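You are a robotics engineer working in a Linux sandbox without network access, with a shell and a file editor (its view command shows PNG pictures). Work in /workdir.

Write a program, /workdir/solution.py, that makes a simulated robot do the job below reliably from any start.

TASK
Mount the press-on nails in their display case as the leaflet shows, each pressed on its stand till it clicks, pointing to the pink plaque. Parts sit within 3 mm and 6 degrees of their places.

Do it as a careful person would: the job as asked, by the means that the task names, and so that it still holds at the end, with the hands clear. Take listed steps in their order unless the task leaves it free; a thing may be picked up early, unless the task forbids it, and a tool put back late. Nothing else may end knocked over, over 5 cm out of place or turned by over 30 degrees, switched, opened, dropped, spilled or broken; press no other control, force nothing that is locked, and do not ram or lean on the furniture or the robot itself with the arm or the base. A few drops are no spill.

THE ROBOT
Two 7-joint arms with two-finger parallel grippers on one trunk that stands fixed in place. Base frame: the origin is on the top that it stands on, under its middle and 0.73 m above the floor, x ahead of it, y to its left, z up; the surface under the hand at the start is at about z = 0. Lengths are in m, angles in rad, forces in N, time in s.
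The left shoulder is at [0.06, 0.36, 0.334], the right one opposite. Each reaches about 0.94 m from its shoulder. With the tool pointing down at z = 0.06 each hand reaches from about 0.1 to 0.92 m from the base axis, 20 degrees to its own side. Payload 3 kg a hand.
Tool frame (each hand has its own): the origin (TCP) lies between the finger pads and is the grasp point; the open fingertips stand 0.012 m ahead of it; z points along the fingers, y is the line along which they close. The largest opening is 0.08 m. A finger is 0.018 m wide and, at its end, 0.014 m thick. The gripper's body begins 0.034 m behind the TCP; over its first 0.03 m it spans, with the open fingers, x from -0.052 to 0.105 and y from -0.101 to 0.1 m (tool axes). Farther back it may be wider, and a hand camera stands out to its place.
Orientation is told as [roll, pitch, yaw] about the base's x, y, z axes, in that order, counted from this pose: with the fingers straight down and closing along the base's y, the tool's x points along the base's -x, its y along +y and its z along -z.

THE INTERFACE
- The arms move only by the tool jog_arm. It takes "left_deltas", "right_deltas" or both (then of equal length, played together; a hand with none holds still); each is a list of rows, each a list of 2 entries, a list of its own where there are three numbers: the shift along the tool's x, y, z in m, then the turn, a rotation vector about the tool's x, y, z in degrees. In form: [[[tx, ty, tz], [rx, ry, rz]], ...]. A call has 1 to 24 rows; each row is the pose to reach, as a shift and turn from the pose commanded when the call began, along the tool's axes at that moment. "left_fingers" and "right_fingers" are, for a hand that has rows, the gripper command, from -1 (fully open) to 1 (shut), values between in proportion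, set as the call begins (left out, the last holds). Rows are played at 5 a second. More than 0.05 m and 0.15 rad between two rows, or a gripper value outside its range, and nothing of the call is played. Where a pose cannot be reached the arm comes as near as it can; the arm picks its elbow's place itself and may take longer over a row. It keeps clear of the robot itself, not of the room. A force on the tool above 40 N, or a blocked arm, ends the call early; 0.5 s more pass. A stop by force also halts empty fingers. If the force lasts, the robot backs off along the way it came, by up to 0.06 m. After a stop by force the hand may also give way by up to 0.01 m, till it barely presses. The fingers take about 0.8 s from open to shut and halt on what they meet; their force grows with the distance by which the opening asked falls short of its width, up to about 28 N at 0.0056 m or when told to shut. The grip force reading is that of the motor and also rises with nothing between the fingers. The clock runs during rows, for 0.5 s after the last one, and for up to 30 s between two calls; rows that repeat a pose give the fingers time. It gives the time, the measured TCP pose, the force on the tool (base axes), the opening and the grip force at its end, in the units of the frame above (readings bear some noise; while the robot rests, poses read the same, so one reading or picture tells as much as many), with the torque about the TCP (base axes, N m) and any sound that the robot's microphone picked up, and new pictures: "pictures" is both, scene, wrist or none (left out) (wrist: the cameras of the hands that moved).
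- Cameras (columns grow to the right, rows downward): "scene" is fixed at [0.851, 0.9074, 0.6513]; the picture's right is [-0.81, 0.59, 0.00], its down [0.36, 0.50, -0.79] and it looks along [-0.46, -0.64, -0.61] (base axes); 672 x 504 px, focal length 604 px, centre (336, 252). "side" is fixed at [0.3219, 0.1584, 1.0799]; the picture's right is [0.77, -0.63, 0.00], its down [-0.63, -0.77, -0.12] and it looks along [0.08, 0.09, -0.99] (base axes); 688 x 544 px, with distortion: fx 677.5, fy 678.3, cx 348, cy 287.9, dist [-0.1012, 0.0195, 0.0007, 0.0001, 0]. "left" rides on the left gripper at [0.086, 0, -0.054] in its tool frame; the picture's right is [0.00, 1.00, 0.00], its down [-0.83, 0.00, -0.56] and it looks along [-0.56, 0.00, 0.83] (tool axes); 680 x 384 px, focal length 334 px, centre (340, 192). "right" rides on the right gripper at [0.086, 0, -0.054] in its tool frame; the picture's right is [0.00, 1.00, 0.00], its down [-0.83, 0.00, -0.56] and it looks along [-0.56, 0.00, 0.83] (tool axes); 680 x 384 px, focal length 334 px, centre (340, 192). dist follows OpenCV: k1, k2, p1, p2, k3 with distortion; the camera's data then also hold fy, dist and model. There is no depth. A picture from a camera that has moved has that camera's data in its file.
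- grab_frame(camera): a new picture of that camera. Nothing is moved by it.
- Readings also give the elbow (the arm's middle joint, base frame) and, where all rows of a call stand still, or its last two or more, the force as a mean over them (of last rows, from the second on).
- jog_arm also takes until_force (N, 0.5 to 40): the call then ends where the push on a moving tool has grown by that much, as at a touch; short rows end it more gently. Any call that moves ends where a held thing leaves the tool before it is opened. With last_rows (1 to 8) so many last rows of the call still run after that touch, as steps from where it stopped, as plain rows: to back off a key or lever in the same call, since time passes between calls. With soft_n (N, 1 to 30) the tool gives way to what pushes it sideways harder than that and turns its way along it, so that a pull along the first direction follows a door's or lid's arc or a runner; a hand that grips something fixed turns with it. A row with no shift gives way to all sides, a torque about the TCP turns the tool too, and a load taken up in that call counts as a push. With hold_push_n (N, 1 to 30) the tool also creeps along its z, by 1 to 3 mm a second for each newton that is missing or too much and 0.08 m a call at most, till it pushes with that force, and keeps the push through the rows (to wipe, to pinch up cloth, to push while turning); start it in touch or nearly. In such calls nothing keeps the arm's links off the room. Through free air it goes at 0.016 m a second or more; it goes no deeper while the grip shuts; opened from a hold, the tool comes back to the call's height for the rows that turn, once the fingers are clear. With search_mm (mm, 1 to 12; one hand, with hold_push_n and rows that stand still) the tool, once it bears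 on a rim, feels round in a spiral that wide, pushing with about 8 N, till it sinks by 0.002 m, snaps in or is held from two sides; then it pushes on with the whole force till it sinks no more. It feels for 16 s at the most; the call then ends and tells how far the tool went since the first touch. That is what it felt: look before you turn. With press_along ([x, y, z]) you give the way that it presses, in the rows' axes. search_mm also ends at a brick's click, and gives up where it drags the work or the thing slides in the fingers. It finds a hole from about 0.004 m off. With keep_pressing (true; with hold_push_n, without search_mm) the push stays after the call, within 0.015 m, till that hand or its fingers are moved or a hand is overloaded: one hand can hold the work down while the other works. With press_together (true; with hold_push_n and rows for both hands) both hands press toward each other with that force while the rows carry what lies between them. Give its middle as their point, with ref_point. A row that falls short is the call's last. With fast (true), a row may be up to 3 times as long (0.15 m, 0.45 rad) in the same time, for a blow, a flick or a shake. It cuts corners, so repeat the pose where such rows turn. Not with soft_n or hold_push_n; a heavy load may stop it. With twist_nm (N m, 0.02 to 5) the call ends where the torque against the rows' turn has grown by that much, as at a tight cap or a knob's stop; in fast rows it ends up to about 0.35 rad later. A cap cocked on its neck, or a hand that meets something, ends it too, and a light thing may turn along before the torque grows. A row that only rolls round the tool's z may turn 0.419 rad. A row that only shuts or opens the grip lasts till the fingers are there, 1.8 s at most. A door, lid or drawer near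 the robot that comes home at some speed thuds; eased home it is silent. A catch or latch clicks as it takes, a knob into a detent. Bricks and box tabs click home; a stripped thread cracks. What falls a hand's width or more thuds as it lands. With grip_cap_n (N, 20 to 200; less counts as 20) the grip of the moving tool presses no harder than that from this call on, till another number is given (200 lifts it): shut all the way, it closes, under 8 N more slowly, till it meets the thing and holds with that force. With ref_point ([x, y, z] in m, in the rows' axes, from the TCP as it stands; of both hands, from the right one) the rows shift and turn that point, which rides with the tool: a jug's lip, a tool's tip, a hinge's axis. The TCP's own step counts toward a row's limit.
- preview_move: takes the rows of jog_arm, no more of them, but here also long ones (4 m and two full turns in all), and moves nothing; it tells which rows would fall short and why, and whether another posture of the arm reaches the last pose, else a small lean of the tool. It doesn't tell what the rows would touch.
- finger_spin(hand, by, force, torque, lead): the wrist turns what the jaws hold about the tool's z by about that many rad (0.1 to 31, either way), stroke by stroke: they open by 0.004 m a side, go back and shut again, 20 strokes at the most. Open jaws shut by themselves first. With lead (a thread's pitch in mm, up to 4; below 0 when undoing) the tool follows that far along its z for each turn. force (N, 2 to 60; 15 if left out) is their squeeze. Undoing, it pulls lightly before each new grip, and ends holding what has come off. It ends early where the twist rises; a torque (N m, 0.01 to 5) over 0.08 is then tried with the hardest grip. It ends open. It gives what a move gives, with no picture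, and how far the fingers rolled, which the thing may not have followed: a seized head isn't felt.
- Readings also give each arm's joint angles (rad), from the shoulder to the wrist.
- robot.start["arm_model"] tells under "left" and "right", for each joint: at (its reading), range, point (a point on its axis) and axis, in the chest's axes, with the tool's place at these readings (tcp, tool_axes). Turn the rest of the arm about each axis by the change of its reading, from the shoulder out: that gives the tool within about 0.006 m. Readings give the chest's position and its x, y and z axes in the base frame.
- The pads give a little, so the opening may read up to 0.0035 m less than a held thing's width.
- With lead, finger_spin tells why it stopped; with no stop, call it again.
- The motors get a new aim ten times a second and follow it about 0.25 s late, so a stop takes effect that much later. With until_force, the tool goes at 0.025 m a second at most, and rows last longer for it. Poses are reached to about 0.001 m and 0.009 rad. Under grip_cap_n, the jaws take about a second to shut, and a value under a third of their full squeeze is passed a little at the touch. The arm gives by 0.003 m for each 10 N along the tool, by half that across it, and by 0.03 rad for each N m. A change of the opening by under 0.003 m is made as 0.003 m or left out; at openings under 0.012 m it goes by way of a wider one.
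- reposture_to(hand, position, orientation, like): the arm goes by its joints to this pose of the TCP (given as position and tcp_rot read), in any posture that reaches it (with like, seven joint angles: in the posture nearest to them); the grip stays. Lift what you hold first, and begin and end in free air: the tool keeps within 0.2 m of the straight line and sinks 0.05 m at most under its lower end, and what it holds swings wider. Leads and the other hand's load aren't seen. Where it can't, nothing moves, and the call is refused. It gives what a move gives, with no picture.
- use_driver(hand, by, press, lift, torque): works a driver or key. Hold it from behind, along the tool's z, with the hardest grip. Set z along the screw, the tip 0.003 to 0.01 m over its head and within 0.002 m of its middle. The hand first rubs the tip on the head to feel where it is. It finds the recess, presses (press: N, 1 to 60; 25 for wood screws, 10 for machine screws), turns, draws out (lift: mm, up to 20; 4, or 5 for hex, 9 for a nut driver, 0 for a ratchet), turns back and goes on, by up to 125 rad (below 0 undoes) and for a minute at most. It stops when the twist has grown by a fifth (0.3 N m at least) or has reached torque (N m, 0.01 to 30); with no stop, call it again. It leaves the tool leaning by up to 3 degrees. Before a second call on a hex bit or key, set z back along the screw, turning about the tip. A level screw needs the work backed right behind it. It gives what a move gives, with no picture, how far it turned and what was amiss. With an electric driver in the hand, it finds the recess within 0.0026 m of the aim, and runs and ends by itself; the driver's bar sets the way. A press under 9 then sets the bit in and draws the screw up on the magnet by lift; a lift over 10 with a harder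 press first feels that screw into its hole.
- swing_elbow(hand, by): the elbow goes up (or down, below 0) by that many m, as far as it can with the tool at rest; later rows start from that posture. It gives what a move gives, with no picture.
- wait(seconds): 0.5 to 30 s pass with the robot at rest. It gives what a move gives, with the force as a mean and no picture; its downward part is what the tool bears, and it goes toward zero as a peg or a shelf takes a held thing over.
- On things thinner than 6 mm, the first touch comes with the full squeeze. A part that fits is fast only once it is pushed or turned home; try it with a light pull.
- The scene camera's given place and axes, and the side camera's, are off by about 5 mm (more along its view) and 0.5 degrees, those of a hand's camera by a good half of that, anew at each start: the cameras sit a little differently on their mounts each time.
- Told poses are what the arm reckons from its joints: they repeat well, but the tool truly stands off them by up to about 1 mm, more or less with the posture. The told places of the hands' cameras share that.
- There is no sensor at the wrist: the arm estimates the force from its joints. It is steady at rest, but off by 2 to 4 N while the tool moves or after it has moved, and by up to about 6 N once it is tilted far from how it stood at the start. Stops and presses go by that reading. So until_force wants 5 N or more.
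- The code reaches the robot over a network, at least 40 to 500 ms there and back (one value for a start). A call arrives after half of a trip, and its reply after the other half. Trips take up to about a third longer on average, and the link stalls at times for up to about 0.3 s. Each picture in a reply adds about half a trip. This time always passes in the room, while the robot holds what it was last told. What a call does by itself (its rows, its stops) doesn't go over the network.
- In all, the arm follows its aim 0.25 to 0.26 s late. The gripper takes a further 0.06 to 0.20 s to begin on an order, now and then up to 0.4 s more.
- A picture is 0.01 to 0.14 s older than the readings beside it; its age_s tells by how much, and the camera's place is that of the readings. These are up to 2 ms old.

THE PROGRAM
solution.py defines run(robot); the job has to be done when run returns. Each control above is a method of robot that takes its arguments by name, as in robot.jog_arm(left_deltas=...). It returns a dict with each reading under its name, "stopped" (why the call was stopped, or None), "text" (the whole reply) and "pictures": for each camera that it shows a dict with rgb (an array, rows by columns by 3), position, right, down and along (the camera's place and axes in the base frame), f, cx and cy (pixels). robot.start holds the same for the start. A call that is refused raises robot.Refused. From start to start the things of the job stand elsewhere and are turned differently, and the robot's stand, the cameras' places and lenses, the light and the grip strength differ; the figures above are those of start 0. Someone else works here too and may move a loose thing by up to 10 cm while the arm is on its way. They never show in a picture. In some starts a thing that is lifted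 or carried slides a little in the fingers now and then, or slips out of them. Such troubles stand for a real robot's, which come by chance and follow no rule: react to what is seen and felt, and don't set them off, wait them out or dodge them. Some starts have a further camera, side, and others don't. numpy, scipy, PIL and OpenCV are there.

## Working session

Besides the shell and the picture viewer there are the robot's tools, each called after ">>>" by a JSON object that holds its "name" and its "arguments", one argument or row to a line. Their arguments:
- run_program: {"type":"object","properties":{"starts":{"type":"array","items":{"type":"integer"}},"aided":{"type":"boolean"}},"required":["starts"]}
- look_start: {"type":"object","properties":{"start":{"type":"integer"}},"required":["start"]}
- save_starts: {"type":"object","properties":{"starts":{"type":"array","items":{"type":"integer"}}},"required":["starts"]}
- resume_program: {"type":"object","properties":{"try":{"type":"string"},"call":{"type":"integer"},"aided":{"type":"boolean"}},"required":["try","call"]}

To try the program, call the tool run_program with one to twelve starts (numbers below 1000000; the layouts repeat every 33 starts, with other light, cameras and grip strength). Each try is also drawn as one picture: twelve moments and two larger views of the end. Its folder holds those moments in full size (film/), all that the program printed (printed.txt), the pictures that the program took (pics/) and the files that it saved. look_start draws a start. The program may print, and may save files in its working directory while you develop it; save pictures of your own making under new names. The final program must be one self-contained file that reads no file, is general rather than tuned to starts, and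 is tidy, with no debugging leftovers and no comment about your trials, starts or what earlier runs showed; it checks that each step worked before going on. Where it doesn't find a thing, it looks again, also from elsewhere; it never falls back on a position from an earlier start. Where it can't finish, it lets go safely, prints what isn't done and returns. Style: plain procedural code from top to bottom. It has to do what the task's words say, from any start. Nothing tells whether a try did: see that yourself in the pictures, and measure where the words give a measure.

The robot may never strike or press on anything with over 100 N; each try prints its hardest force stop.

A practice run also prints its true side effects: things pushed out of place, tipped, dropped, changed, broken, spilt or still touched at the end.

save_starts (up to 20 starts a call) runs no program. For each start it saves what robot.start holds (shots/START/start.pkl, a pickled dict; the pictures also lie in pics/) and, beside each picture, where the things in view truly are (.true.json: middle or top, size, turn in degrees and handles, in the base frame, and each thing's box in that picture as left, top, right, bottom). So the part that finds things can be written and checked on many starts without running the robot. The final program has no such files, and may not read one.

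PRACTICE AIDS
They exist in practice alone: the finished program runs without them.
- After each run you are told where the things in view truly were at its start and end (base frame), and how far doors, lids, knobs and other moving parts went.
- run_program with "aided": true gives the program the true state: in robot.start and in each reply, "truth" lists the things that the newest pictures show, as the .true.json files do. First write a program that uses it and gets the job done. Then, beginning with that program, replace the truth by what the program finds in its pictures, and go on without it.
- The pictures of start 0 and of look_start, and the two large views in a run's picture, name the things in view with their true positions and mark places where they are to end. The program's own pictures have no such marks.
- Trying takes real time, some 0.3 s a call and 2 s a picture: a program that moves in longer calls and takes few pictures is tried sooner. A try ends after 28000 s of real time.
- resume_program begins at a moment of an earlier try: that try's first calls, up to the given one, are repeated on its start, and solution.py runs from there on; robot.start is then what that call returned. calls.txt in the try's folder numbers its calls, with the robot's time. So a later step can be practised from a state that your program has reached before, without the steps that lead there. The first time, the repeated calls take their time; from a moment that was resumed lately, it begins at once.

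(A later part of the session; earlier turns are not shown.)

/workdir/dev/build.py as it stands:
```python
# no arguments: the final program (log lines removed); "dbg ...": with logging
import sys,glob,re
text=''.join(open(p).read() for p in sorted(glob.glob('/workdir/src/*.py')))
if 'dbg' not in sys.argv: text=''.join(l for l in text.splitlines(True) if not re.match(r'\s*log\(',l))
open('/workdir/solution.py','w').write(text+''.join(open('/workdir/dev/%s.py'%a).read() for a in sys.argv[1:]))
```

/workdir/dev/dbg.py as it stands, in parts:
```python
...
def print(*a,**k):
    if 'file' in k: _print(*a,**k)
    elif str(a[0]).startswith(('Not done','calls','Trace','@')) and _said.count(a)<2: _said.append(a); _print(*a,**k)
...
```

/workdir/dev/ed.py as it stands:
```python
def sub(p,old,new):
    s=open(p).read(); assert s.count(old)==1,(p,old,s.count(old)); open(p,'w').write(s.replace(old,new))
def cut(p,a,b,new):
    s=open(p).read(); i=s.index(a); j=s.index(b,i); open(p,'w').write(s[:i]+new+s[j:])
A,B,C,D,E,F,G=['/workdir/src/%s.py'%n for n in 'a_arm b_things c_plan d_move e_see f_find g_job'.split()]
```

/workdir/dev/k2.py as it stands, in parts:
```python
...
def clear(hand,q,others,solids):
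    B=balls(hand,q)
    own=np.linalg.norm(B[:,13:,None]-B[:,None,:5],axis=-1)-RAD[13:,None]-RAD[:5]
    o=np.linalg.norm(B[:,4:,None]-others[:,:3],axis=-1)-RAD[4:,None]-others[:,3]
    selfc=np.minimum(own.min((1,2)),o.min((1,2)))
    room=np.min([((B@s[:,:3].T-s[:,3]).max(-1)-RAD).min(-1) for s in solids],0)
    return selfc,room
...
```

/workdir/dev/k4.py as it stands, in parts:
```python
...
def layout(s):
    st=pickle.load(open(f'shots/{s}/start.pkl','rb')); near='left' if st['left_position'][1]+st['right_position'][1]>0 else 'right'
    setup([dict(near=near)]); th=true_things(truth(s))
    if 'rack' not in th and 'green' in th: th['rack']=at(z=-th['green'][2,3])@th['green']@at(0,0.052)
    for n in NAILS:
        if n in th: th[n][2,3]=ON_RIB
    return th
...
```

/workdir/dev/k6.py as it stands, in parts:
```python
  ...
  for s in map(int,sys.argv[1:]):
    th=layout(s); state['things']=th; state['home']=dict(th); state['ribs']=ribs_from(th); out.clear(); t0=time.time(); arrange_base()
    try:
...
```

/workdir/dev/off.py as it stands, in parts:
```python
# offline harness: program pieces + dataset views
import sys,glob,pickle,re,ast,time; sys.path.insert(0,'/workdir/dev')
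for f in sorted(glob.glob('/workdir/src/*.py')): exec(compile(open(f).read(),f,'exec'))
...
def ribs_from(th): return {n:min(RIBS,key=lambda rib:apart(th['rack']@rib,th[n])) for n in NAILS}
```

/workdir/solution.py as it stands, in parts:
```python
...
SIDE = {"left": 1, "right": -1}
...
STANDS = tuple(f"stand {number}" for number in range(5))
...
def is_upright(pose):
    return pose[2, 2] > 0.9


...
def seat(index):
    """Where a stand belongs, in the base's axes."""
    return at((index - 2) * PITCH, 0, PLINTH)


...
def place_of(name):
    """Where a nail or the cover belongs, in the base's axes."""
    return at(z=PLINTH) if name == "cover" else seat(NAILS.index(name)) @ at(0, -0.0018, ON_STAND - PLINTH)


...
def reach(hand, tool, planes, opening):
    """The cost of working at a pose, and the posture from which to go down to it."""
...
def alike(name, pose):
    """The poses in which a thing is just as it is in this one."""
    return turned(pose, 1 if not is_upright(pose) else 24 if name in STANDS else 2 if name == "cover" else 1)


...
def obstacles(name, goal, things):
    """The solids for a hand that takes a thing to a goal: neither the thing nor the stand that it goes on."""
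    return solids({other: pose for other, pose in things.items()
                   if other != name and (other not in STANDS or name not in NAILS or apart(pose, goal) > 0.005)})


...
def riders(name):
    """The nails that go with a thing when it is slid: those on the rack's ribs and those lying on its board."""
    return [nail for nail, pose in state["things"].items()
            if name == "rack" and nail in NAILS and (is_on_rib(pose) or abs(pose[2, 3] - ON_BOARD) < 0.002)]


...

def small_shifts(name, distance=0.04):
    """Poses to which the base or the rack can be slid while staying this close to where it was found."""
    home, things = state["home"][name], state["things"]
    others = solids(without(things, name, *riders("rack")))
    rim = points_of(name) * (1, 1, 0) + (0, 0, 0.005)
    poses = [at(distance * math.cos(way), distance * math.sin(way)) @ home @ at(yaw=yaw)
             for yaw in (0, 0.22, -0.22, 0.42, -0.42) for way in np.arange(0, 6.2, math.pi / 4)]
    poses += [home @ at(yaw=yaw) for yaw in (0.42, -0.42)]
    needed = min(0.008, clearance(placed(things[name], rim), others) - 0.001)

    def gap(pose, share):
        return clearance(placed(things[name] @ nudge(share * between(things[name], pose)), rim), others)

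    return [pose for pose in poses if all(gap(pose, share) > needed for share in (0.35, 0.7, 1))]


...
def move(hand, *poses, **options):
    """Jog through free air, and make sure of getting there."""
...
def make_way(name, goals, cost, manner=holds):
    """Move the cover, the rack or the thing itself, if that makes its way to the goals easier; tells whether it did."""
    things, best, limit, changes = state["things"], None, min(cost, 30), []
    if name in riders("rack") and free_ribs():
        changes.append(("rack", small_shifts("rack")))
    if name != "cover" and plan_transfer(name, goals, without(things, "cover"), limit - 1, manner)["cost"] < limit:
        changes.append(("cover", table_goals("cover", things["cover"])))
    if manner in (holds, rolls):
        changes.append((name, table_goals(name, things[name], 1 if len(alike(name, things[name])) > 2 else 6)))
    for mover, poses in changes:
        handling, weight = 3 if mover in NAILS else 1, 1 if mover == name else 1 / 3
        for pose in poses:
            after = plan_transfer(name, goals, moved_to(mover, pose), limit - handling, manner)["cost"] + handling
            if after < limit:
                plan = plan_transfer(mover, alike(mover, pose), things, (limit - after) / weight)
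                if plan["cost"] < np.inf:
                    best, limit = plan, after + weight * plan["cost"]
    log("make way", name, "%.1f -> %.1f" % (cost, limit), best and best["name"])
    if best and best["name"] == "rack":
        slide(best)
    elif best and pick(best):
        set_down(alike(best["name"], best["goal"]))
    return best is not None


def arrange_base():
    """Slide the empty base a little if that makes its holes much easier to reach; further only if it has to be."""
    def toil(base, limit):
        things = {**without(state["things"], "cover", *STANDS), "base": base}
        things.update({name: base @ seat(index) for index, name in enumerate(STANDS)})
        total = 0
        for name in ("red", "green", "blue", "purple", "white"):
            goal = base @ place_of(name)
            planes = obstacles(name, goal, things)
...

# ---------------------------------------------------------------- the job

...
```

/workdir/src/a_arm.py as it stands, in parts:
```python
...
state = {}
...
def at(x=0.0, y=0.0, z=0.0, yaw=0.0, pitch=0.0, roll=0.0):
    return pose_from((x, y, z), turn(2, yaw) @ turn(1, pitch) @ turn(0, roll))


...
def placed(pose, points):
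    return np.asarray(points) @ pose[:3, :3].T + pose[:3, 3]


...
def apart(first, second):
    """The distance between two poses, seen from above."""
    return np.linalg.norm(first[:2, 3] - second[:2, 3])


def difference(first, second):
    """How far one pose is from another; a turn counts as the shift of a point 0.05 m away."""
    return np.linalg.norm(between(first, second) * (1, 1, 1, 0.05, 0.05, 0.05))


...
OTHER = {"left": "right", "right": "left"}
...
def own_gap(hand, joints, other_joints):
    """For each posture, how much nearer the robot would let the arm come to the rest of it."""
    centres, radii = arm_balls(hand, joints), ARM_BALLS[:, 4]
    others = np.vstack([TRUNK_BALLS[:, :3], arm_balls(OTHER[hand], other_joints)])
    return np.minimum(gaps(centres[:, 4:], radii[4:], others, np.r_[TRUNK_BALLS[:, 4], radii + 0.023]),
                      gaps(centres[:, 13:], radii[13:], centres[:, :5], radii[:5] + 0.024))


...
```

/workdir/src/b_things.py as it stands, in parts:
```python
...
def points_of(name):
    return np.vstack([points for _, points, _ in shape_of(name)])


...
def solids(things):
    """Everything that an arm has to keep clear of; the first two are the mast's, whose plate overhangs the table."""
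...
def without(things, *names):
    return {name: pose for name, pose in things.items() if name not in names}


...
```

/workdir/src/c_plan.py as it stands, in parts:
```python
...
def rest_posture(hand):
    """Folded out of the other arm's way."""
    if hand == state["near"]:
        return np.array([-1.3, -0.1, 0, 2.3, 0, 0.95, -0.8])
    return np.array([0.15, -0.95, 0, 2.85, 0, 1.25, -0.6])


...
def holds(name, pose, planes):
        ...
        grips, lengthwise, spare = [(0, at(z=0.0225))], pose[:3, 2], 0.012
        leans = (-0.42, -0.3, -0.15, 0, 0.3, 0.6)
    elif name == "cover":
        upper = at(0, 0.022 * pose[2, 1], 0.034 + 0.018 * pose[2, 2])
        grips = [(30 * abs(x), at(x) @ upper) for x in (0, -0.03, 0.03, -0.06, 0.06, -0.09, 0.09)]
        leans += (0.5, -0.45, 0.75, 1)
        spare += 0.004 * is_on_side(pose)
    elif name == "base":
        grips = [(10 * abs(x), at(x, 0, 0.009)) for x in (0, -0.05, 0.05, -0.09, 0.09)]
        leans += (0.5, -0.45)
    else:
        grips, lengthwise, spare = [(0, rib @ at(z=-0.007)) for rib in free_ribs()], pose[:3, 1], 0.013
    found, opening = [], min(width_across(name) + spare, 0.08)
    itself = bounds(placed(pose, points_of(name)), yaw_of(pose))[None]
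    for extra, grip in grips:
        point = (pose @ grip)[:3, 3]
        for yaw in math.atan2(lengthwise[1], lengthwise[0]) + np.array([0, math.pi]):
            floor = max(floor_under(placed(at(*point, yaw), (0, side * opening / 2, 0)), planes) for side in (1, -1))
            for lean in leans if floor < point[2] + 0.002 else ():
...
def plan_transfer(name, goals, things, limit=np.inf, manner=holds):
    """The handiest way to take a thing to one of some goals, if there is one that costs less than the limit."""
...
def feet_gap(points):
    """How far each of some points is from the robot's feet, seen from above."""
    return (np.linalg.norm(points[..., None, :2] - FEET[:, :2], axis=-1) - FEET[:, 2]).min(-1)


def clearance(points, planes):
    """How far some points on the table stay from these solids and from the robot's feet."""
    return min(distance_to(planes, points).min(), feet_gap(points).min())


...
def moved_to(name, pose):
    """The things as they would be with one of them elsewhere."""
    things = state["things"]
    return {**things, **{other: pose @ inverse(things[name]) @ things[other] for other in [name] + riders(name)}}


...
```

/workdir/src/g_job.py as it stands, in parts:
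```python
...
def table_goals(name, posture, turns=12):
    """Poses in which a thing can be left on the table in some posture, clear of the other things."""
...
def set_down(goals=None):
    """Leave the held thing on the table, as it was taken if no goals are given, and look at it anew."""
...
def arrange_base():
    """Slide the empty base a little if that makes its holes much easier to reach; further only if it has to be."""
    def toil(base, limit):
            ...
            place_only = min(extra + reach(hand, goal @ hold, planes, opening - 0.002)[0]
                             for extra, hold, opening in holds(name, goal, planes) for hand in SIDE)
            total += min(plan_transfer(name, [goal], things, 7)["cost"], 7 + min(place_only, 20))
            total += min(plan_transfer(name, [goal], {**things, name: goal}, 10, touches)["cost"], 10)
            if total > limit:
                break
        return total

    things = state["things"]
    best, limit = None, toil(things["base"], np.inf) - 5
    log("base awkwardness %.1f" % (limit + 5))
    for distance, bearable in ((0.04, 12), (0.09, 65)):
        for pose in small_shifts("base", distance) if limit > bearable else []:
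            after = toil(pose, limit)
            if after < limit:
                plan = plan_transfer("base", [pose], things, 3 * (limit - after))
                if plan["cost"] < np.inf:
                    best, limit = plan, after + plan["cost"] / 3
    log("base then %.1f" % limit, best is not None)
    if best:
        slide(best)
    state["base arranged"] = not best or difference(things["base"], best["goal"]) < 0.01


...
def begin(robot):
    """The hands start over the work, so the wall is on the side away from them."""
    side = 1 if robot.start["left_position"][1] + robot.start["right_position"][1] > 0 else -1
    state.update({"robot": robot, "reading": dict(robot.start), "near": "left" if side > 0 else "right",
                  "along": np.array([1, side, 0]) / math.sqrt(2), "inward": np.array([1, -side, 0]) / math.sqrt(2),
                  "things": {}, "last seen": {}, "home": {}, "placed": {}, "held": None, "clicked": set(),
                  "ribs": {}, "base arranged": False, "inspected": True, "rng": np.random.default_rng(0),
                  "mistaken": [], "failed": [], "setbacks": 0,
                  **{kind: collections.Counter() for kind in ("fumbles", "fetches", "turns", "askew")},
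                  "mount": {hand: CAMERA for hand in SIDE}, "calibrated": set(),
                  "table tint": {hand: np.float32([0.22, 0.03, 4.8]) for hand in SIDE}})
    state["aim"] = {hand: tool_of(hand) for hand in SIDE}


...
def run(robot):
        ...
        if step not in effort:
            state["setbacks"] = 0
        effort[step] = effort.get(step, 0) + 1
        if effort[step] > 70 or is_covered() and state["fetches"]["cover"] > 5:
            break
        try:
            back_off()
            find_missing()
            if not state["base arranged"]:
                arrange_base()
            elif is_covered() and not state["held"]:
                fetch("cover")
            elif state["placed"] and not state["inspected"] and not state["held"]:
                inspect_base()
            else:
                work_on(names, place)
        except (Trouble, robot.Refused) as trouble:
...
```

```bash
cd /workdir; cat > /tmp/e3.py <<'E'
import sys; sys.path.insert(0,'/workdir/dev')
from ed import *
sub(C,'''for x in (0, -0.05, 0.05, -0.09, 0.09)]
        leans += (0.5, -0.45)
''','''for x in np.linspace(-0.1, 0.1, 9)]
        leans += (0.5, -0.45, 0.75, 0.9)
''')
sub(G,'''    if best:
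        slide(best)
    state["base arranged"] = not best or difference(things["base"], best["goal"]) < 0.01
''','''    if best and state["held"]:
        set_down()
    elif best:
        slide(best)
    state["base wanted"] = best["goal"] if best else things["base"]
''')
sub(G,'''    things = state["things"]
    best, limit = None, toil(''','''    things = without(state["things"], state["held"] and state["held"]["name"])
    best, limit = None, toil(''')
sub(G,'"base arranged": False,','"base wanted": np.eye(4),')
sub(G,'''if not state["base arranged"]:''','''if not state["placed"] and difference(state["things"]["base"], state["base wanted"]) > 0.01:''')
E
python3 /tmp/e3.py; python3 dev/build.py dbg; awk 'length>120' src/g_job.py | grep -v "log("; cat > dev/k7.py <<'E'
# offline: the base pushed toward a foot
from k4 import *
import off
out=[]
def log(*a,**k):
    if a[0].startswith('base'): out.append(a[0].split()[-1])
def slide(plan):
    state['things'].update(moved_to(plan['name'],plan['goal'])); h=plan['hand']
    out.append('SLIDE %s%.1f gap %.0f x %.3f lean %.2f by %.0f'%(h[0],plan['cost'],1000*own_gap(h,plan['joints'][None],rest_posture(OTHER[h]))[0],plan['hold'][0,3],math.asin((plan['pose']@plan['hold'])[2,0]),1000*apart(plan['goal'],plan['pose'])))
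def fetch(name):
    p=plan_transfer(name,table_goals(name,state['things'][name]),state['things']); out.append('FETCH %s %.1f'%(name,p['cost']))
    if p['cost']<np.inf: state['things'][name]=p['goal']
def pick(plan,tries=0): out.append('MOVE %s %.1f'%(plan['name'],plan['cost'])); state['things'][plan['name']]=plan['goal']; return False
for k in 'log slide fetch pick'.split(): setattr(off,k,globals()[k])
def cases():
    for s in range(33):
        th=layout(s); state['things']=th; state['ribs']=ribs_from(th); B=th['base']; rim=points_of('base')*(1,1,0)+(0,0,.005); pl=solids(without(th,'base'))
        rng=np.random.default_rng(s); ok=[]
        for _ in range(24):
            w,d=rng.uniform(0,6.28),rng.uniform(.03,.1); P=at(d*math.cos(w),d*math.sin(w))@B
            if clearance(placed(P,rim),pl)>.015: ok.append(P)
        if s==26: ok=[at(.214,-.313,0,math.radians(143))]
        if ok:
            P=min(ok,key=lambda P:feet_gap(P[:3,3]))
            if feet_gap(P[:3,3])<min(.135,feet_gap(B[:3,3])): yield s,P
if __name__=='__main__':
  cs=list(cases()); cs=[c for c in cs if len(sys.argv)<3 or str(c[0]) in sys.argv[2:]]
  for s,P in cs[int(sys.argv[1])::2]:
    th=layout(s); th['base']=P; state['things']=th; state['home']=dict(th); state['ribs']=ribs_from(th); out.clear(); t0=time.time(); state['base wanted']=np.eye(4)
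    for _ in range(4):
        if difference(state['things']['base'],state['base wanted'])>.01: arrange_base()
    print(s,state['near'][0],P[:2,3].round(3),'feet %.0f'%(1000*feet_gap(P[:3,3])),*out,'%.0fs'%(time.time()-t0),flush=True)
E
cd dev; export OMP_NUM_THREADS=1; timeout 330 python3 k7.py 0 > /tmp/k7a.txt 2>&1 & timeout 330 python3 k7.py 1 > /tmp/k7b.txt 2>&1; wait; sort -n /tmp/k7a.txt /tmp/k7b.txt | cut -c1-200 | head -40
```

```text
0 l [0.25 0.36] feet 116 118.9 63.0 SLIDE r1.9 gap 31 x 0.075 lean -0.00 by 40 33s
2 r [ 0.14 -0.23] feet 84 59.5 28.7 SLIDE l2.3 gap 24 x -0.100 lean -0.00 by 40 11s
3 l [0.26 0.35] feet 121 61.3 34.2 SLIDE l3.5 gap 116 x 0.102 lean 0.50 by 40 29s
5 l [0.2  0.37] feet 65 162.8 34.6 SLIDE l6.4 gap 30 x 0.078 lean 0.75 by 90 51s
10 l [0.25 0.27] feet 134 23.5 12.3 SLIDE r1.7 gap 31 x -0.050 lean -0.00 by 40 31s
11 r [ 0.2  -0.21] feet 134 42.8 24.1 SLIDE l0.9 gap 41 x -0.025 lean -0.00 by 40 28s
18 r [ 0.2 -0.3] feet 77 87.4 82.4 42s
20 l [0.22 0.31] feet 91 70.7 27.9 SLIDE l6.8 gap 87 x 0.078 lean 0.75 by 40 29s
25 l [0.2 0.4] feet 68 179.3 55.5 SLIDE r2.6 gap 34 x -0.101 lean -0.20 by 90 62s
26 r [ 0.21 -0.31] feet 86 99.5 57.3 SLIDE l11.8 gap -3 x -0.050 lean -0.00 by 40 19s
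27 l [0.25 0.31] feet 119 56.3 19.5 SLIDE r2.2 gap 13 x -0.025 lean -0.00 by 40 22s
28 l [0.14 0.26] feet 56 121.2 44.0 SLIDE r6.7 gap 14 x -0.101 lean 0.25 by 40 25s
31 r [ 0.22 -0.4 ] feet 86 149.6 49.8 SLIDE l5.3 gap 52 x -0.103 lean 0.75 by 90 54s
```

```bash
cd /workdir; cat > /tmp/e4.py <<'E'
import sys; sys.path.insert(0,'/workdir/dev')
from ed import *
s=open(G).read(); i=s.index('def arrange_base():'); j=s.index('# ---------------------------------------------------------------- the job')
s=s[:i]+'''def clear_round_base():
    """Move one of the loose things that crowd the base further off; tells whether there was one to move."""
    things = state["things"]
    for name in sorted((*STANDS, "cover"), key=lambda name: -feet_gap(things[name][:3, 3])):
        goals = [goal for goal in table_goals(name, things[name]) if apart(goal, things["base"]) > 0.26]
        if goals and apart(things[name], things["base"]) < 0.23 and is_upright(things[name]):
            plan = plan_transfer(name, goals, things, 5)
            if plan["cost"] < np.inf:
                if pick(plan):
                    set_down(alike(name, plan["goal"]))
                return True
    return False


def arrange_base():
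    """Slide the empty base to where its holes are easier to reach, once the loose things leave room for that."""
    things, held = state["things"], state["held"]
    plan, toil = plan_base(without(things, held and held["name"]))
    crowded = toil > 40 and plan_base(without(things, "cover", *STANDS))[1] < toil - 10
    if held and (plan or crowded):
        set_down()
    elif not (crowded and clear_round_base()):
        state["base wanted"] = plan["goal"] if plan else things["base"]
        if plan:
            slide(plan)


'''+s[j:]
open(G,'w').write(s)
sub(G,'small_shifts("rack")','small_shifts("rack", things)')
sub(C,'def small_shifts(name, distance=0.04):','def small_shifts(name, things, distance=0.04):')
sub(C,'''    home, things = state["home"][name], state["things"]
    others = solids(without(things, name, *riders("rack")))
''','''    home, others = state["home"][name], solids(without(things, name, *riders("rack")))
''')
open(C,'a').write('''

def toil_at(base, limit):
    """How awkward it would be to mount the nails with the base in this pose, reckoned up to a limit."""
    things = {**without(state["things"], "cover", *STANDS), "base": base}
    things.update({name: base @ seat(index) for index, name in enumerate(STANDS)})
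    total = 0
    for name in ("red", "green", "blue", "purple", "white"):
        goal = base @ place_of(name)
        planes = obstacles(name, goal, things)
        place_only = min(extra + reach(hand, goal @ hold, planes, opening - 0.002)[0]
                         for extra, hold, opening in holds(name, goal, planes) for hand in SIDE)
        total += min(plan_transfer(name, [goal], things, 7)["cost"], 7 + min(place_only, 20))
        total += min(plan_transfer(name, [goal], {**things, name: goal}, 10, touches)["cost"], 10)
        if total > limit:
            break
    return total


def plan_base(things):
    """How to slide the empty base a little, if that pays, and the toil then left; further only if it has to be."""
    best, limit = None, toil_at(things["base"], np.inf) - 5
    log("base awkwardness %.1f" % (limit + 5))
    for distance, bearable in ((0.04, 12), (0.09, 55)):
        for pose in small_shifts("base", things, distance) if limit > bearable else []:
            after = toil_at(pose, limit)
            if after < limit:
                plan = plan_transfer("base", [pose], things, min(3 * (limit - after), 20))
                after += max(plan["cost"] / 3, 2 * plan["cost"] - 10)
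                if after < limit:
                    best, limit = plan, after
    log("base then %.1f" % limit, best is not None)
    return best, limit
''')
E
python3 /tmp/e4.py; python3 dev/build.py dbg; awk 'length>120' solution.py | grep -v "log(" | head -3 | cut -c1-100; cp /tmp/k6a.txt /tmp/k6a.old; cp /tmp/k6b.txt /tmp/k6b.old; cd dev; export OMP_NUM_THREADS=1; timeout 400 python3 k7.py 0 0 18 25 26 28 31 > /tmp/k7a.txt 2>&1 & timeout 400 python3 k7.py 1 0 18 25 26 28 31 > /tmp/k7b.txt 2>&1; wait; sort -n /tmp/k7a.txt /tmp/k7b.txt | cut -c1-260 | head -40
```

```text
def short(t): return TRUE.get(t['name']) or (t['name'].split()[0] if 'tip' in t['name'] else 'stand'
    def __init__(s,r): s.r=r; s.start=r.start; s.Refused=r.Refused; s.n=0; s.pic=0; s.f=open('log.tx
            a={k:((len(v),np.round(v[-1],4).tolist()) if k.endswith('deltas') else np.round(v,3).tol
0 l [0.25 0.36] feet 116 118.9 41.9 118.9 41.7 SLIDE r2.4 gap 12 x 0.050 lean -0.00 by 90 112s
18 r [ 0.2 -0.3] feet 77 87.4 82.4 87.4 50.5 MOVE stand 0 0.4 87.4 82.4 87.4 50.5 MOVE stand 1 0.6 87.4 82.4 87.4 50.5 MOVE stand 3 2.2 87.4 82.4 87.4 50.5 302s
25 l [0.2 0.4] feet 68 179.3 55.5 179.3 55.5 SLIDE r2.6 gap 34 x -0.101 lean -0.20 by 90 121s
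26 r [ 0.21 -0.31] feet 86 99.5 67.0 99.5 27.6 MOVE cover 0.5 99.5 38.6 SLIDE l10.9 gap -3 x -0.050 lean -0.00 by 90 89s
28 l [0.14 0.26] feet 56 121.2 45.1 121.2 45.1 SLIDE r6.7 gap 14 x -0.101 lean 0.25 by 40 47s
```

```bash
cd /workdir/dev; sort -n /tmp/k6a.old /tmp/k6b.old | awk '$3>17' | cut -c1-150; sed -i "s/t0=time.time(); arrange_base()/t0=time.time(); state['base wanted']=np.eye(4)\n    for _ in range(5):\n        if difference(state['things']['base'],state['base wanted'])>.01: arrange_base()/" k6.py; L=($(sort -n /tmp/k6a.old /tmp/k6b.old | awk '$3>17{print $1}')); A=; B=; for i in "${!L[@]}"; do if ((i%2)); then A="$A ${L[i]}"; else B="$B ${L[i]}"; fi; done; export OMP_NUM_THREADS=1; timeout 520 python3 k6.py $A > /tmp/k6a.txt 2>&1 & timeout 520 python3 k6.py $B > /tmp/k6b.txt 2>&1; wait; echo; sort -n /tmp/k6a.txt /tmp/k6b.txt | cut -c1-170
```

```text
0 l 93.0 35.6 SLIDE base r1.5 Rr4/-0.30 press r 4o Br4/-0.15 <white inf -> 3.7 rack> SLIDE rack r1.1 42s
2 r 39.6 25.4 SLIDE base l2.1 Br7/0.30 <green 8.8 -> 3.3 rack> SLIDE rack r0.5 30s
3 l 158.4 56.3 SLIDE base l2.5 Rr5/0.30 press r 6o <blue 10.1 -> 8.5 rack> SLIDE rack l0.4 Br7/-0.42 press b 16/0.25o Wl5/0.30 press w 6o press p 5o p
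4 l 118.6 54.8 SLIDE base l3.1 Sl5/-0.45 <stand 3 5.8 -> 4.2 stand 3> <stand 0 7.7 -> 4.0 stand 0> press r 3o <blue inf -> 5.5 rack> SLIDE rack r2.2 p
5 l 43.0 22.7 SLIDE base r2.9 <purple inf -> 3.0 rack> SLIDE rack r1.3 46s
6 l 38.6 16.9 SLIDE base r0.7 Sl4/-0.45 <purple 7.7 -> 2.5 rack> SLIDE rack r0.9 34s
9 r 19.7 14.7 Sl6/0.75 Br5/0.15 Wr5/0.15 Cl6/-0.20@-0.09 20s
11 r 27.4 17.0 SLIDE base l0.6 Wr4/0.15 37s
13 l 20.1 15.1 <white 7.7 -> 3.0 rack> SLIDE rack r1.6 <purple 5.8 -> 2.7 rack> SLIDE rack r1.5 Gr5/-0.30 35s
14 l 22.0 17.0 <blue inf -> 3.1 rack> SLIDE rack r1.2 <purple inf -> 2.6 rack> SLIDE rack r1.2 28s
15 r 24.1 12.1 SLIDE base l0.7 Sl4/-0.45 Sl6/-0.70 Rr4/0.30 26s
17 l 31.1 18.2 SLIDE base l0.6 <purple inf -> 3.3 rack> SLIDE rack r3.2 38s
18 r 40.3 28.5 SLIDE base l2.5 Sr5/0.75 <red 5.4 -> 4.5 red> <blue 6.8 -> 5.0 blue> Wl4/0.30 Gr5/0.30 38s
19 r 27.4 21.1 SLIDE base l1.2 Br5/0.30 <white 5.2 -> 3.4 rack> SLIDE rack r1.7 29s
20 l 69.3 32.4 SLIDE base l7.0 press r 3o press b 3o press w 3o press p 4o press g 4o 35s
21 r 94.3 35.8 SLIDE base l0.6 <blue 5.5 -> 4.5 blue> <white 13.7 -> 2.6 rack> SLIDE rack r0.4 <purple 15.6 -> 4.1 purple> <green inf -> 6.8 green> pr
22 r 24.1 17.5 SLIDE base l1.6 Gr4/0.30 28s
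23 l 84.9 41.8 SLIDE base r2.3 Rl7/0.45 press r 21/0.45 Bl5/0.30 press b 5o press w 3o 59s
25 l 98.6 36.9 SLIDE base r1.8 press p 3o <green 7.8 -> 7.4 rack> SLIDE rack l0.0 Gl6/0.45 press g 9o 62s
26 r 78.2 53.6 SLIDE base l11.6 <stand 3 11.5 -> 10.9 cover> Sr10/1.10 <red 6.3 -> 6.0 red> press r 4o <blue 8.5 -> 5.3 blue> <white 9.3 -> 3.2 rack> 
28 l 46.3 31.6 SLIDE base r6.1 <blue inf -> 5.0 rack> SLIDE rack l1.3 Pr4/-0.15 Cr3@0.06 43s

0 l 78.5 33.7 SLIDE base r1.2 press r 4o <white inf -> 3.5 rack> SLIDE rack r1.1 31s
2 r 37.9 21.6 SLIDE base l2.6 Br5/-0.42 <green 5.9 -> 3.2 rack> SLIDE rack r0.5 24s
3 l 142.7 52.6 142.7 52.6 SLIDE base l2.6 press r 6o <blue 9.8 -> 5.4 rack> SLIDE rack l0.4 Br4/-0.42 press b 16/0.25o press w 6o press p 5o press g 3o Cl3/-0.45@-0.03 91
4 l 115.7 53.6 115.7 53.5 SLIDE base l3.1 Sl4/-0.45 <stand 3 5.8 -> 4.1 stand 3> <stand 0 6.9 -> 4.0 stand 0> press r 3o <blue inf -> 4.8 rack> SLIDE rack r3.1 press b 4o
5 l 41.4 21.7 SLIDE base r2.9 <purple inf -> 2.9 rack> SLIDE rack r1.3 45s
6 l 33.4 15.1 SLIDE base r0.7 <purple 5.8 -> 2.3 rack> SLIDE rack r0.9 32s
9 r 15.9 10.9 Sl6/0.75 Cl6/-0.20@-0.09 6s
11 r 21.5 13.6 SLIDE base l0.6 32s
13 l 19.1 14.1 <white 7.3 -> 2.8 rack> SLIDE rack r1.6 Pr4/0.45 27s
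14 l 21.3 16.3 <blue inf -> 2.9 rack> SLIDE rack r1.2 <purple inf -> 2.4 rack> SLIDE rack r1.2 22s
15 r 20.6 9.8 SLIDE base l0.7 Sl4/-0.45 Sl6/-0.70 21s
17 l 29.6 17.3 SLIDE base l0.5 <purple inf -> 3.2 rack> SLIDE rack r3.2 33s
18 r 33.1 23.0 SLIDE base l2.6 Sr5/0.75 Rr4/0.30 Br5/-0.42 29s
19 r 23.2 17.4 SLIDE base l1.0 25s
20 l 64.2 29.8 SLIDE base l4.8 press r 2o press b 3o press w 3o press p 4o press g 4o 29s
21 r 91.5 33.6 SLIDE base l0.6 <white 11.1 -> 2.4 rack> SLIDE rack r0.4 <purple 14.6 -> 4.0 purple> <green inf -> 6.8 green> press g 3o 34s
22 r 18.5 13.5 SLIDE base l0.6 25s
23 l 84.2 32.8 SLIDE base r2.1 Rl4/0.45 press r 21/0.45 press b 5o press w 3o 39s
25 l 82.5 30.2 SLIDE base r1.8 press p 3o <green 5.9 -> 5.5 rack> SLIDE rack l0.0 Gl4/0.45 press g 9o 43s
26 r 74.8 40.6 74.8 39.8 SLIDE base l6.0 <stand 3 11.5 -> 10.9 cover> Sr10/1.10 Rr5/0.45 press r 4o <blue 5.3 -> 5.2 blue> <white 6.2 -> 3.1 rack> SLIDE rack r0.3 <purple
28 l 44.7 29.7 SLIDE base r3.8 <blue inf -> 4.7 rack> SLIDE rack l1.3 Cr3@0.06 35s
```

```bash
cd /workdir; sed -i 's/((0.04, 12), (0.09, 55))/((0.04, 12), (0.09, 60))/' src/c_plan.py; python3 dev/build.py; cat > dev/tidy.py <<'E'
import ast,builtins,re,symtable
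src=open('/workdir/solution.py').read(); t=ast.parse(src); top=set()
for n in t.body:
    if isinstance(n,(ast.FunctionDef,ast.ClassDef)): top.add(n.name)
    elif isinstance(n,ast.Assign): top|={x.id for tg in n.targets for x in ast.walk(tg) if isinstance(x,ast.Name)}
    elif isinstance(n,(ast.Import,ast.ImportFrom)): top|={(a.asname or a.name).split('.')[0] for a in n.names}
print('unused',top-{x.id for x in ast.walk(t) if isinstance(x,ast.Name) and isinstance(x.ctx,ast.Load)})
def walk(s):
    for y in s.get_symbols():
        if s.get_name()!='top' and y.is_global() and y.is_referenced() and y.get_name() not in top and not hasattr(builtins,y.get_name()): print('undefined',y.get_name(),s.get_name())
    for c in s.get_children(): walk(c)
walk(symtable.symtable(src,'s','exec'))
print(len(src.splitlines()),'lines; long',sum(len(l)>120 for l in src.splitlines()),re.findall(r'open\(|truth|pickle',src))
E
python3 dev/tidy.py; cp solution.py old/solution_085.py; cp -r src old/src_085
```

```text
unused set()
2233 lines; long 0 []
```

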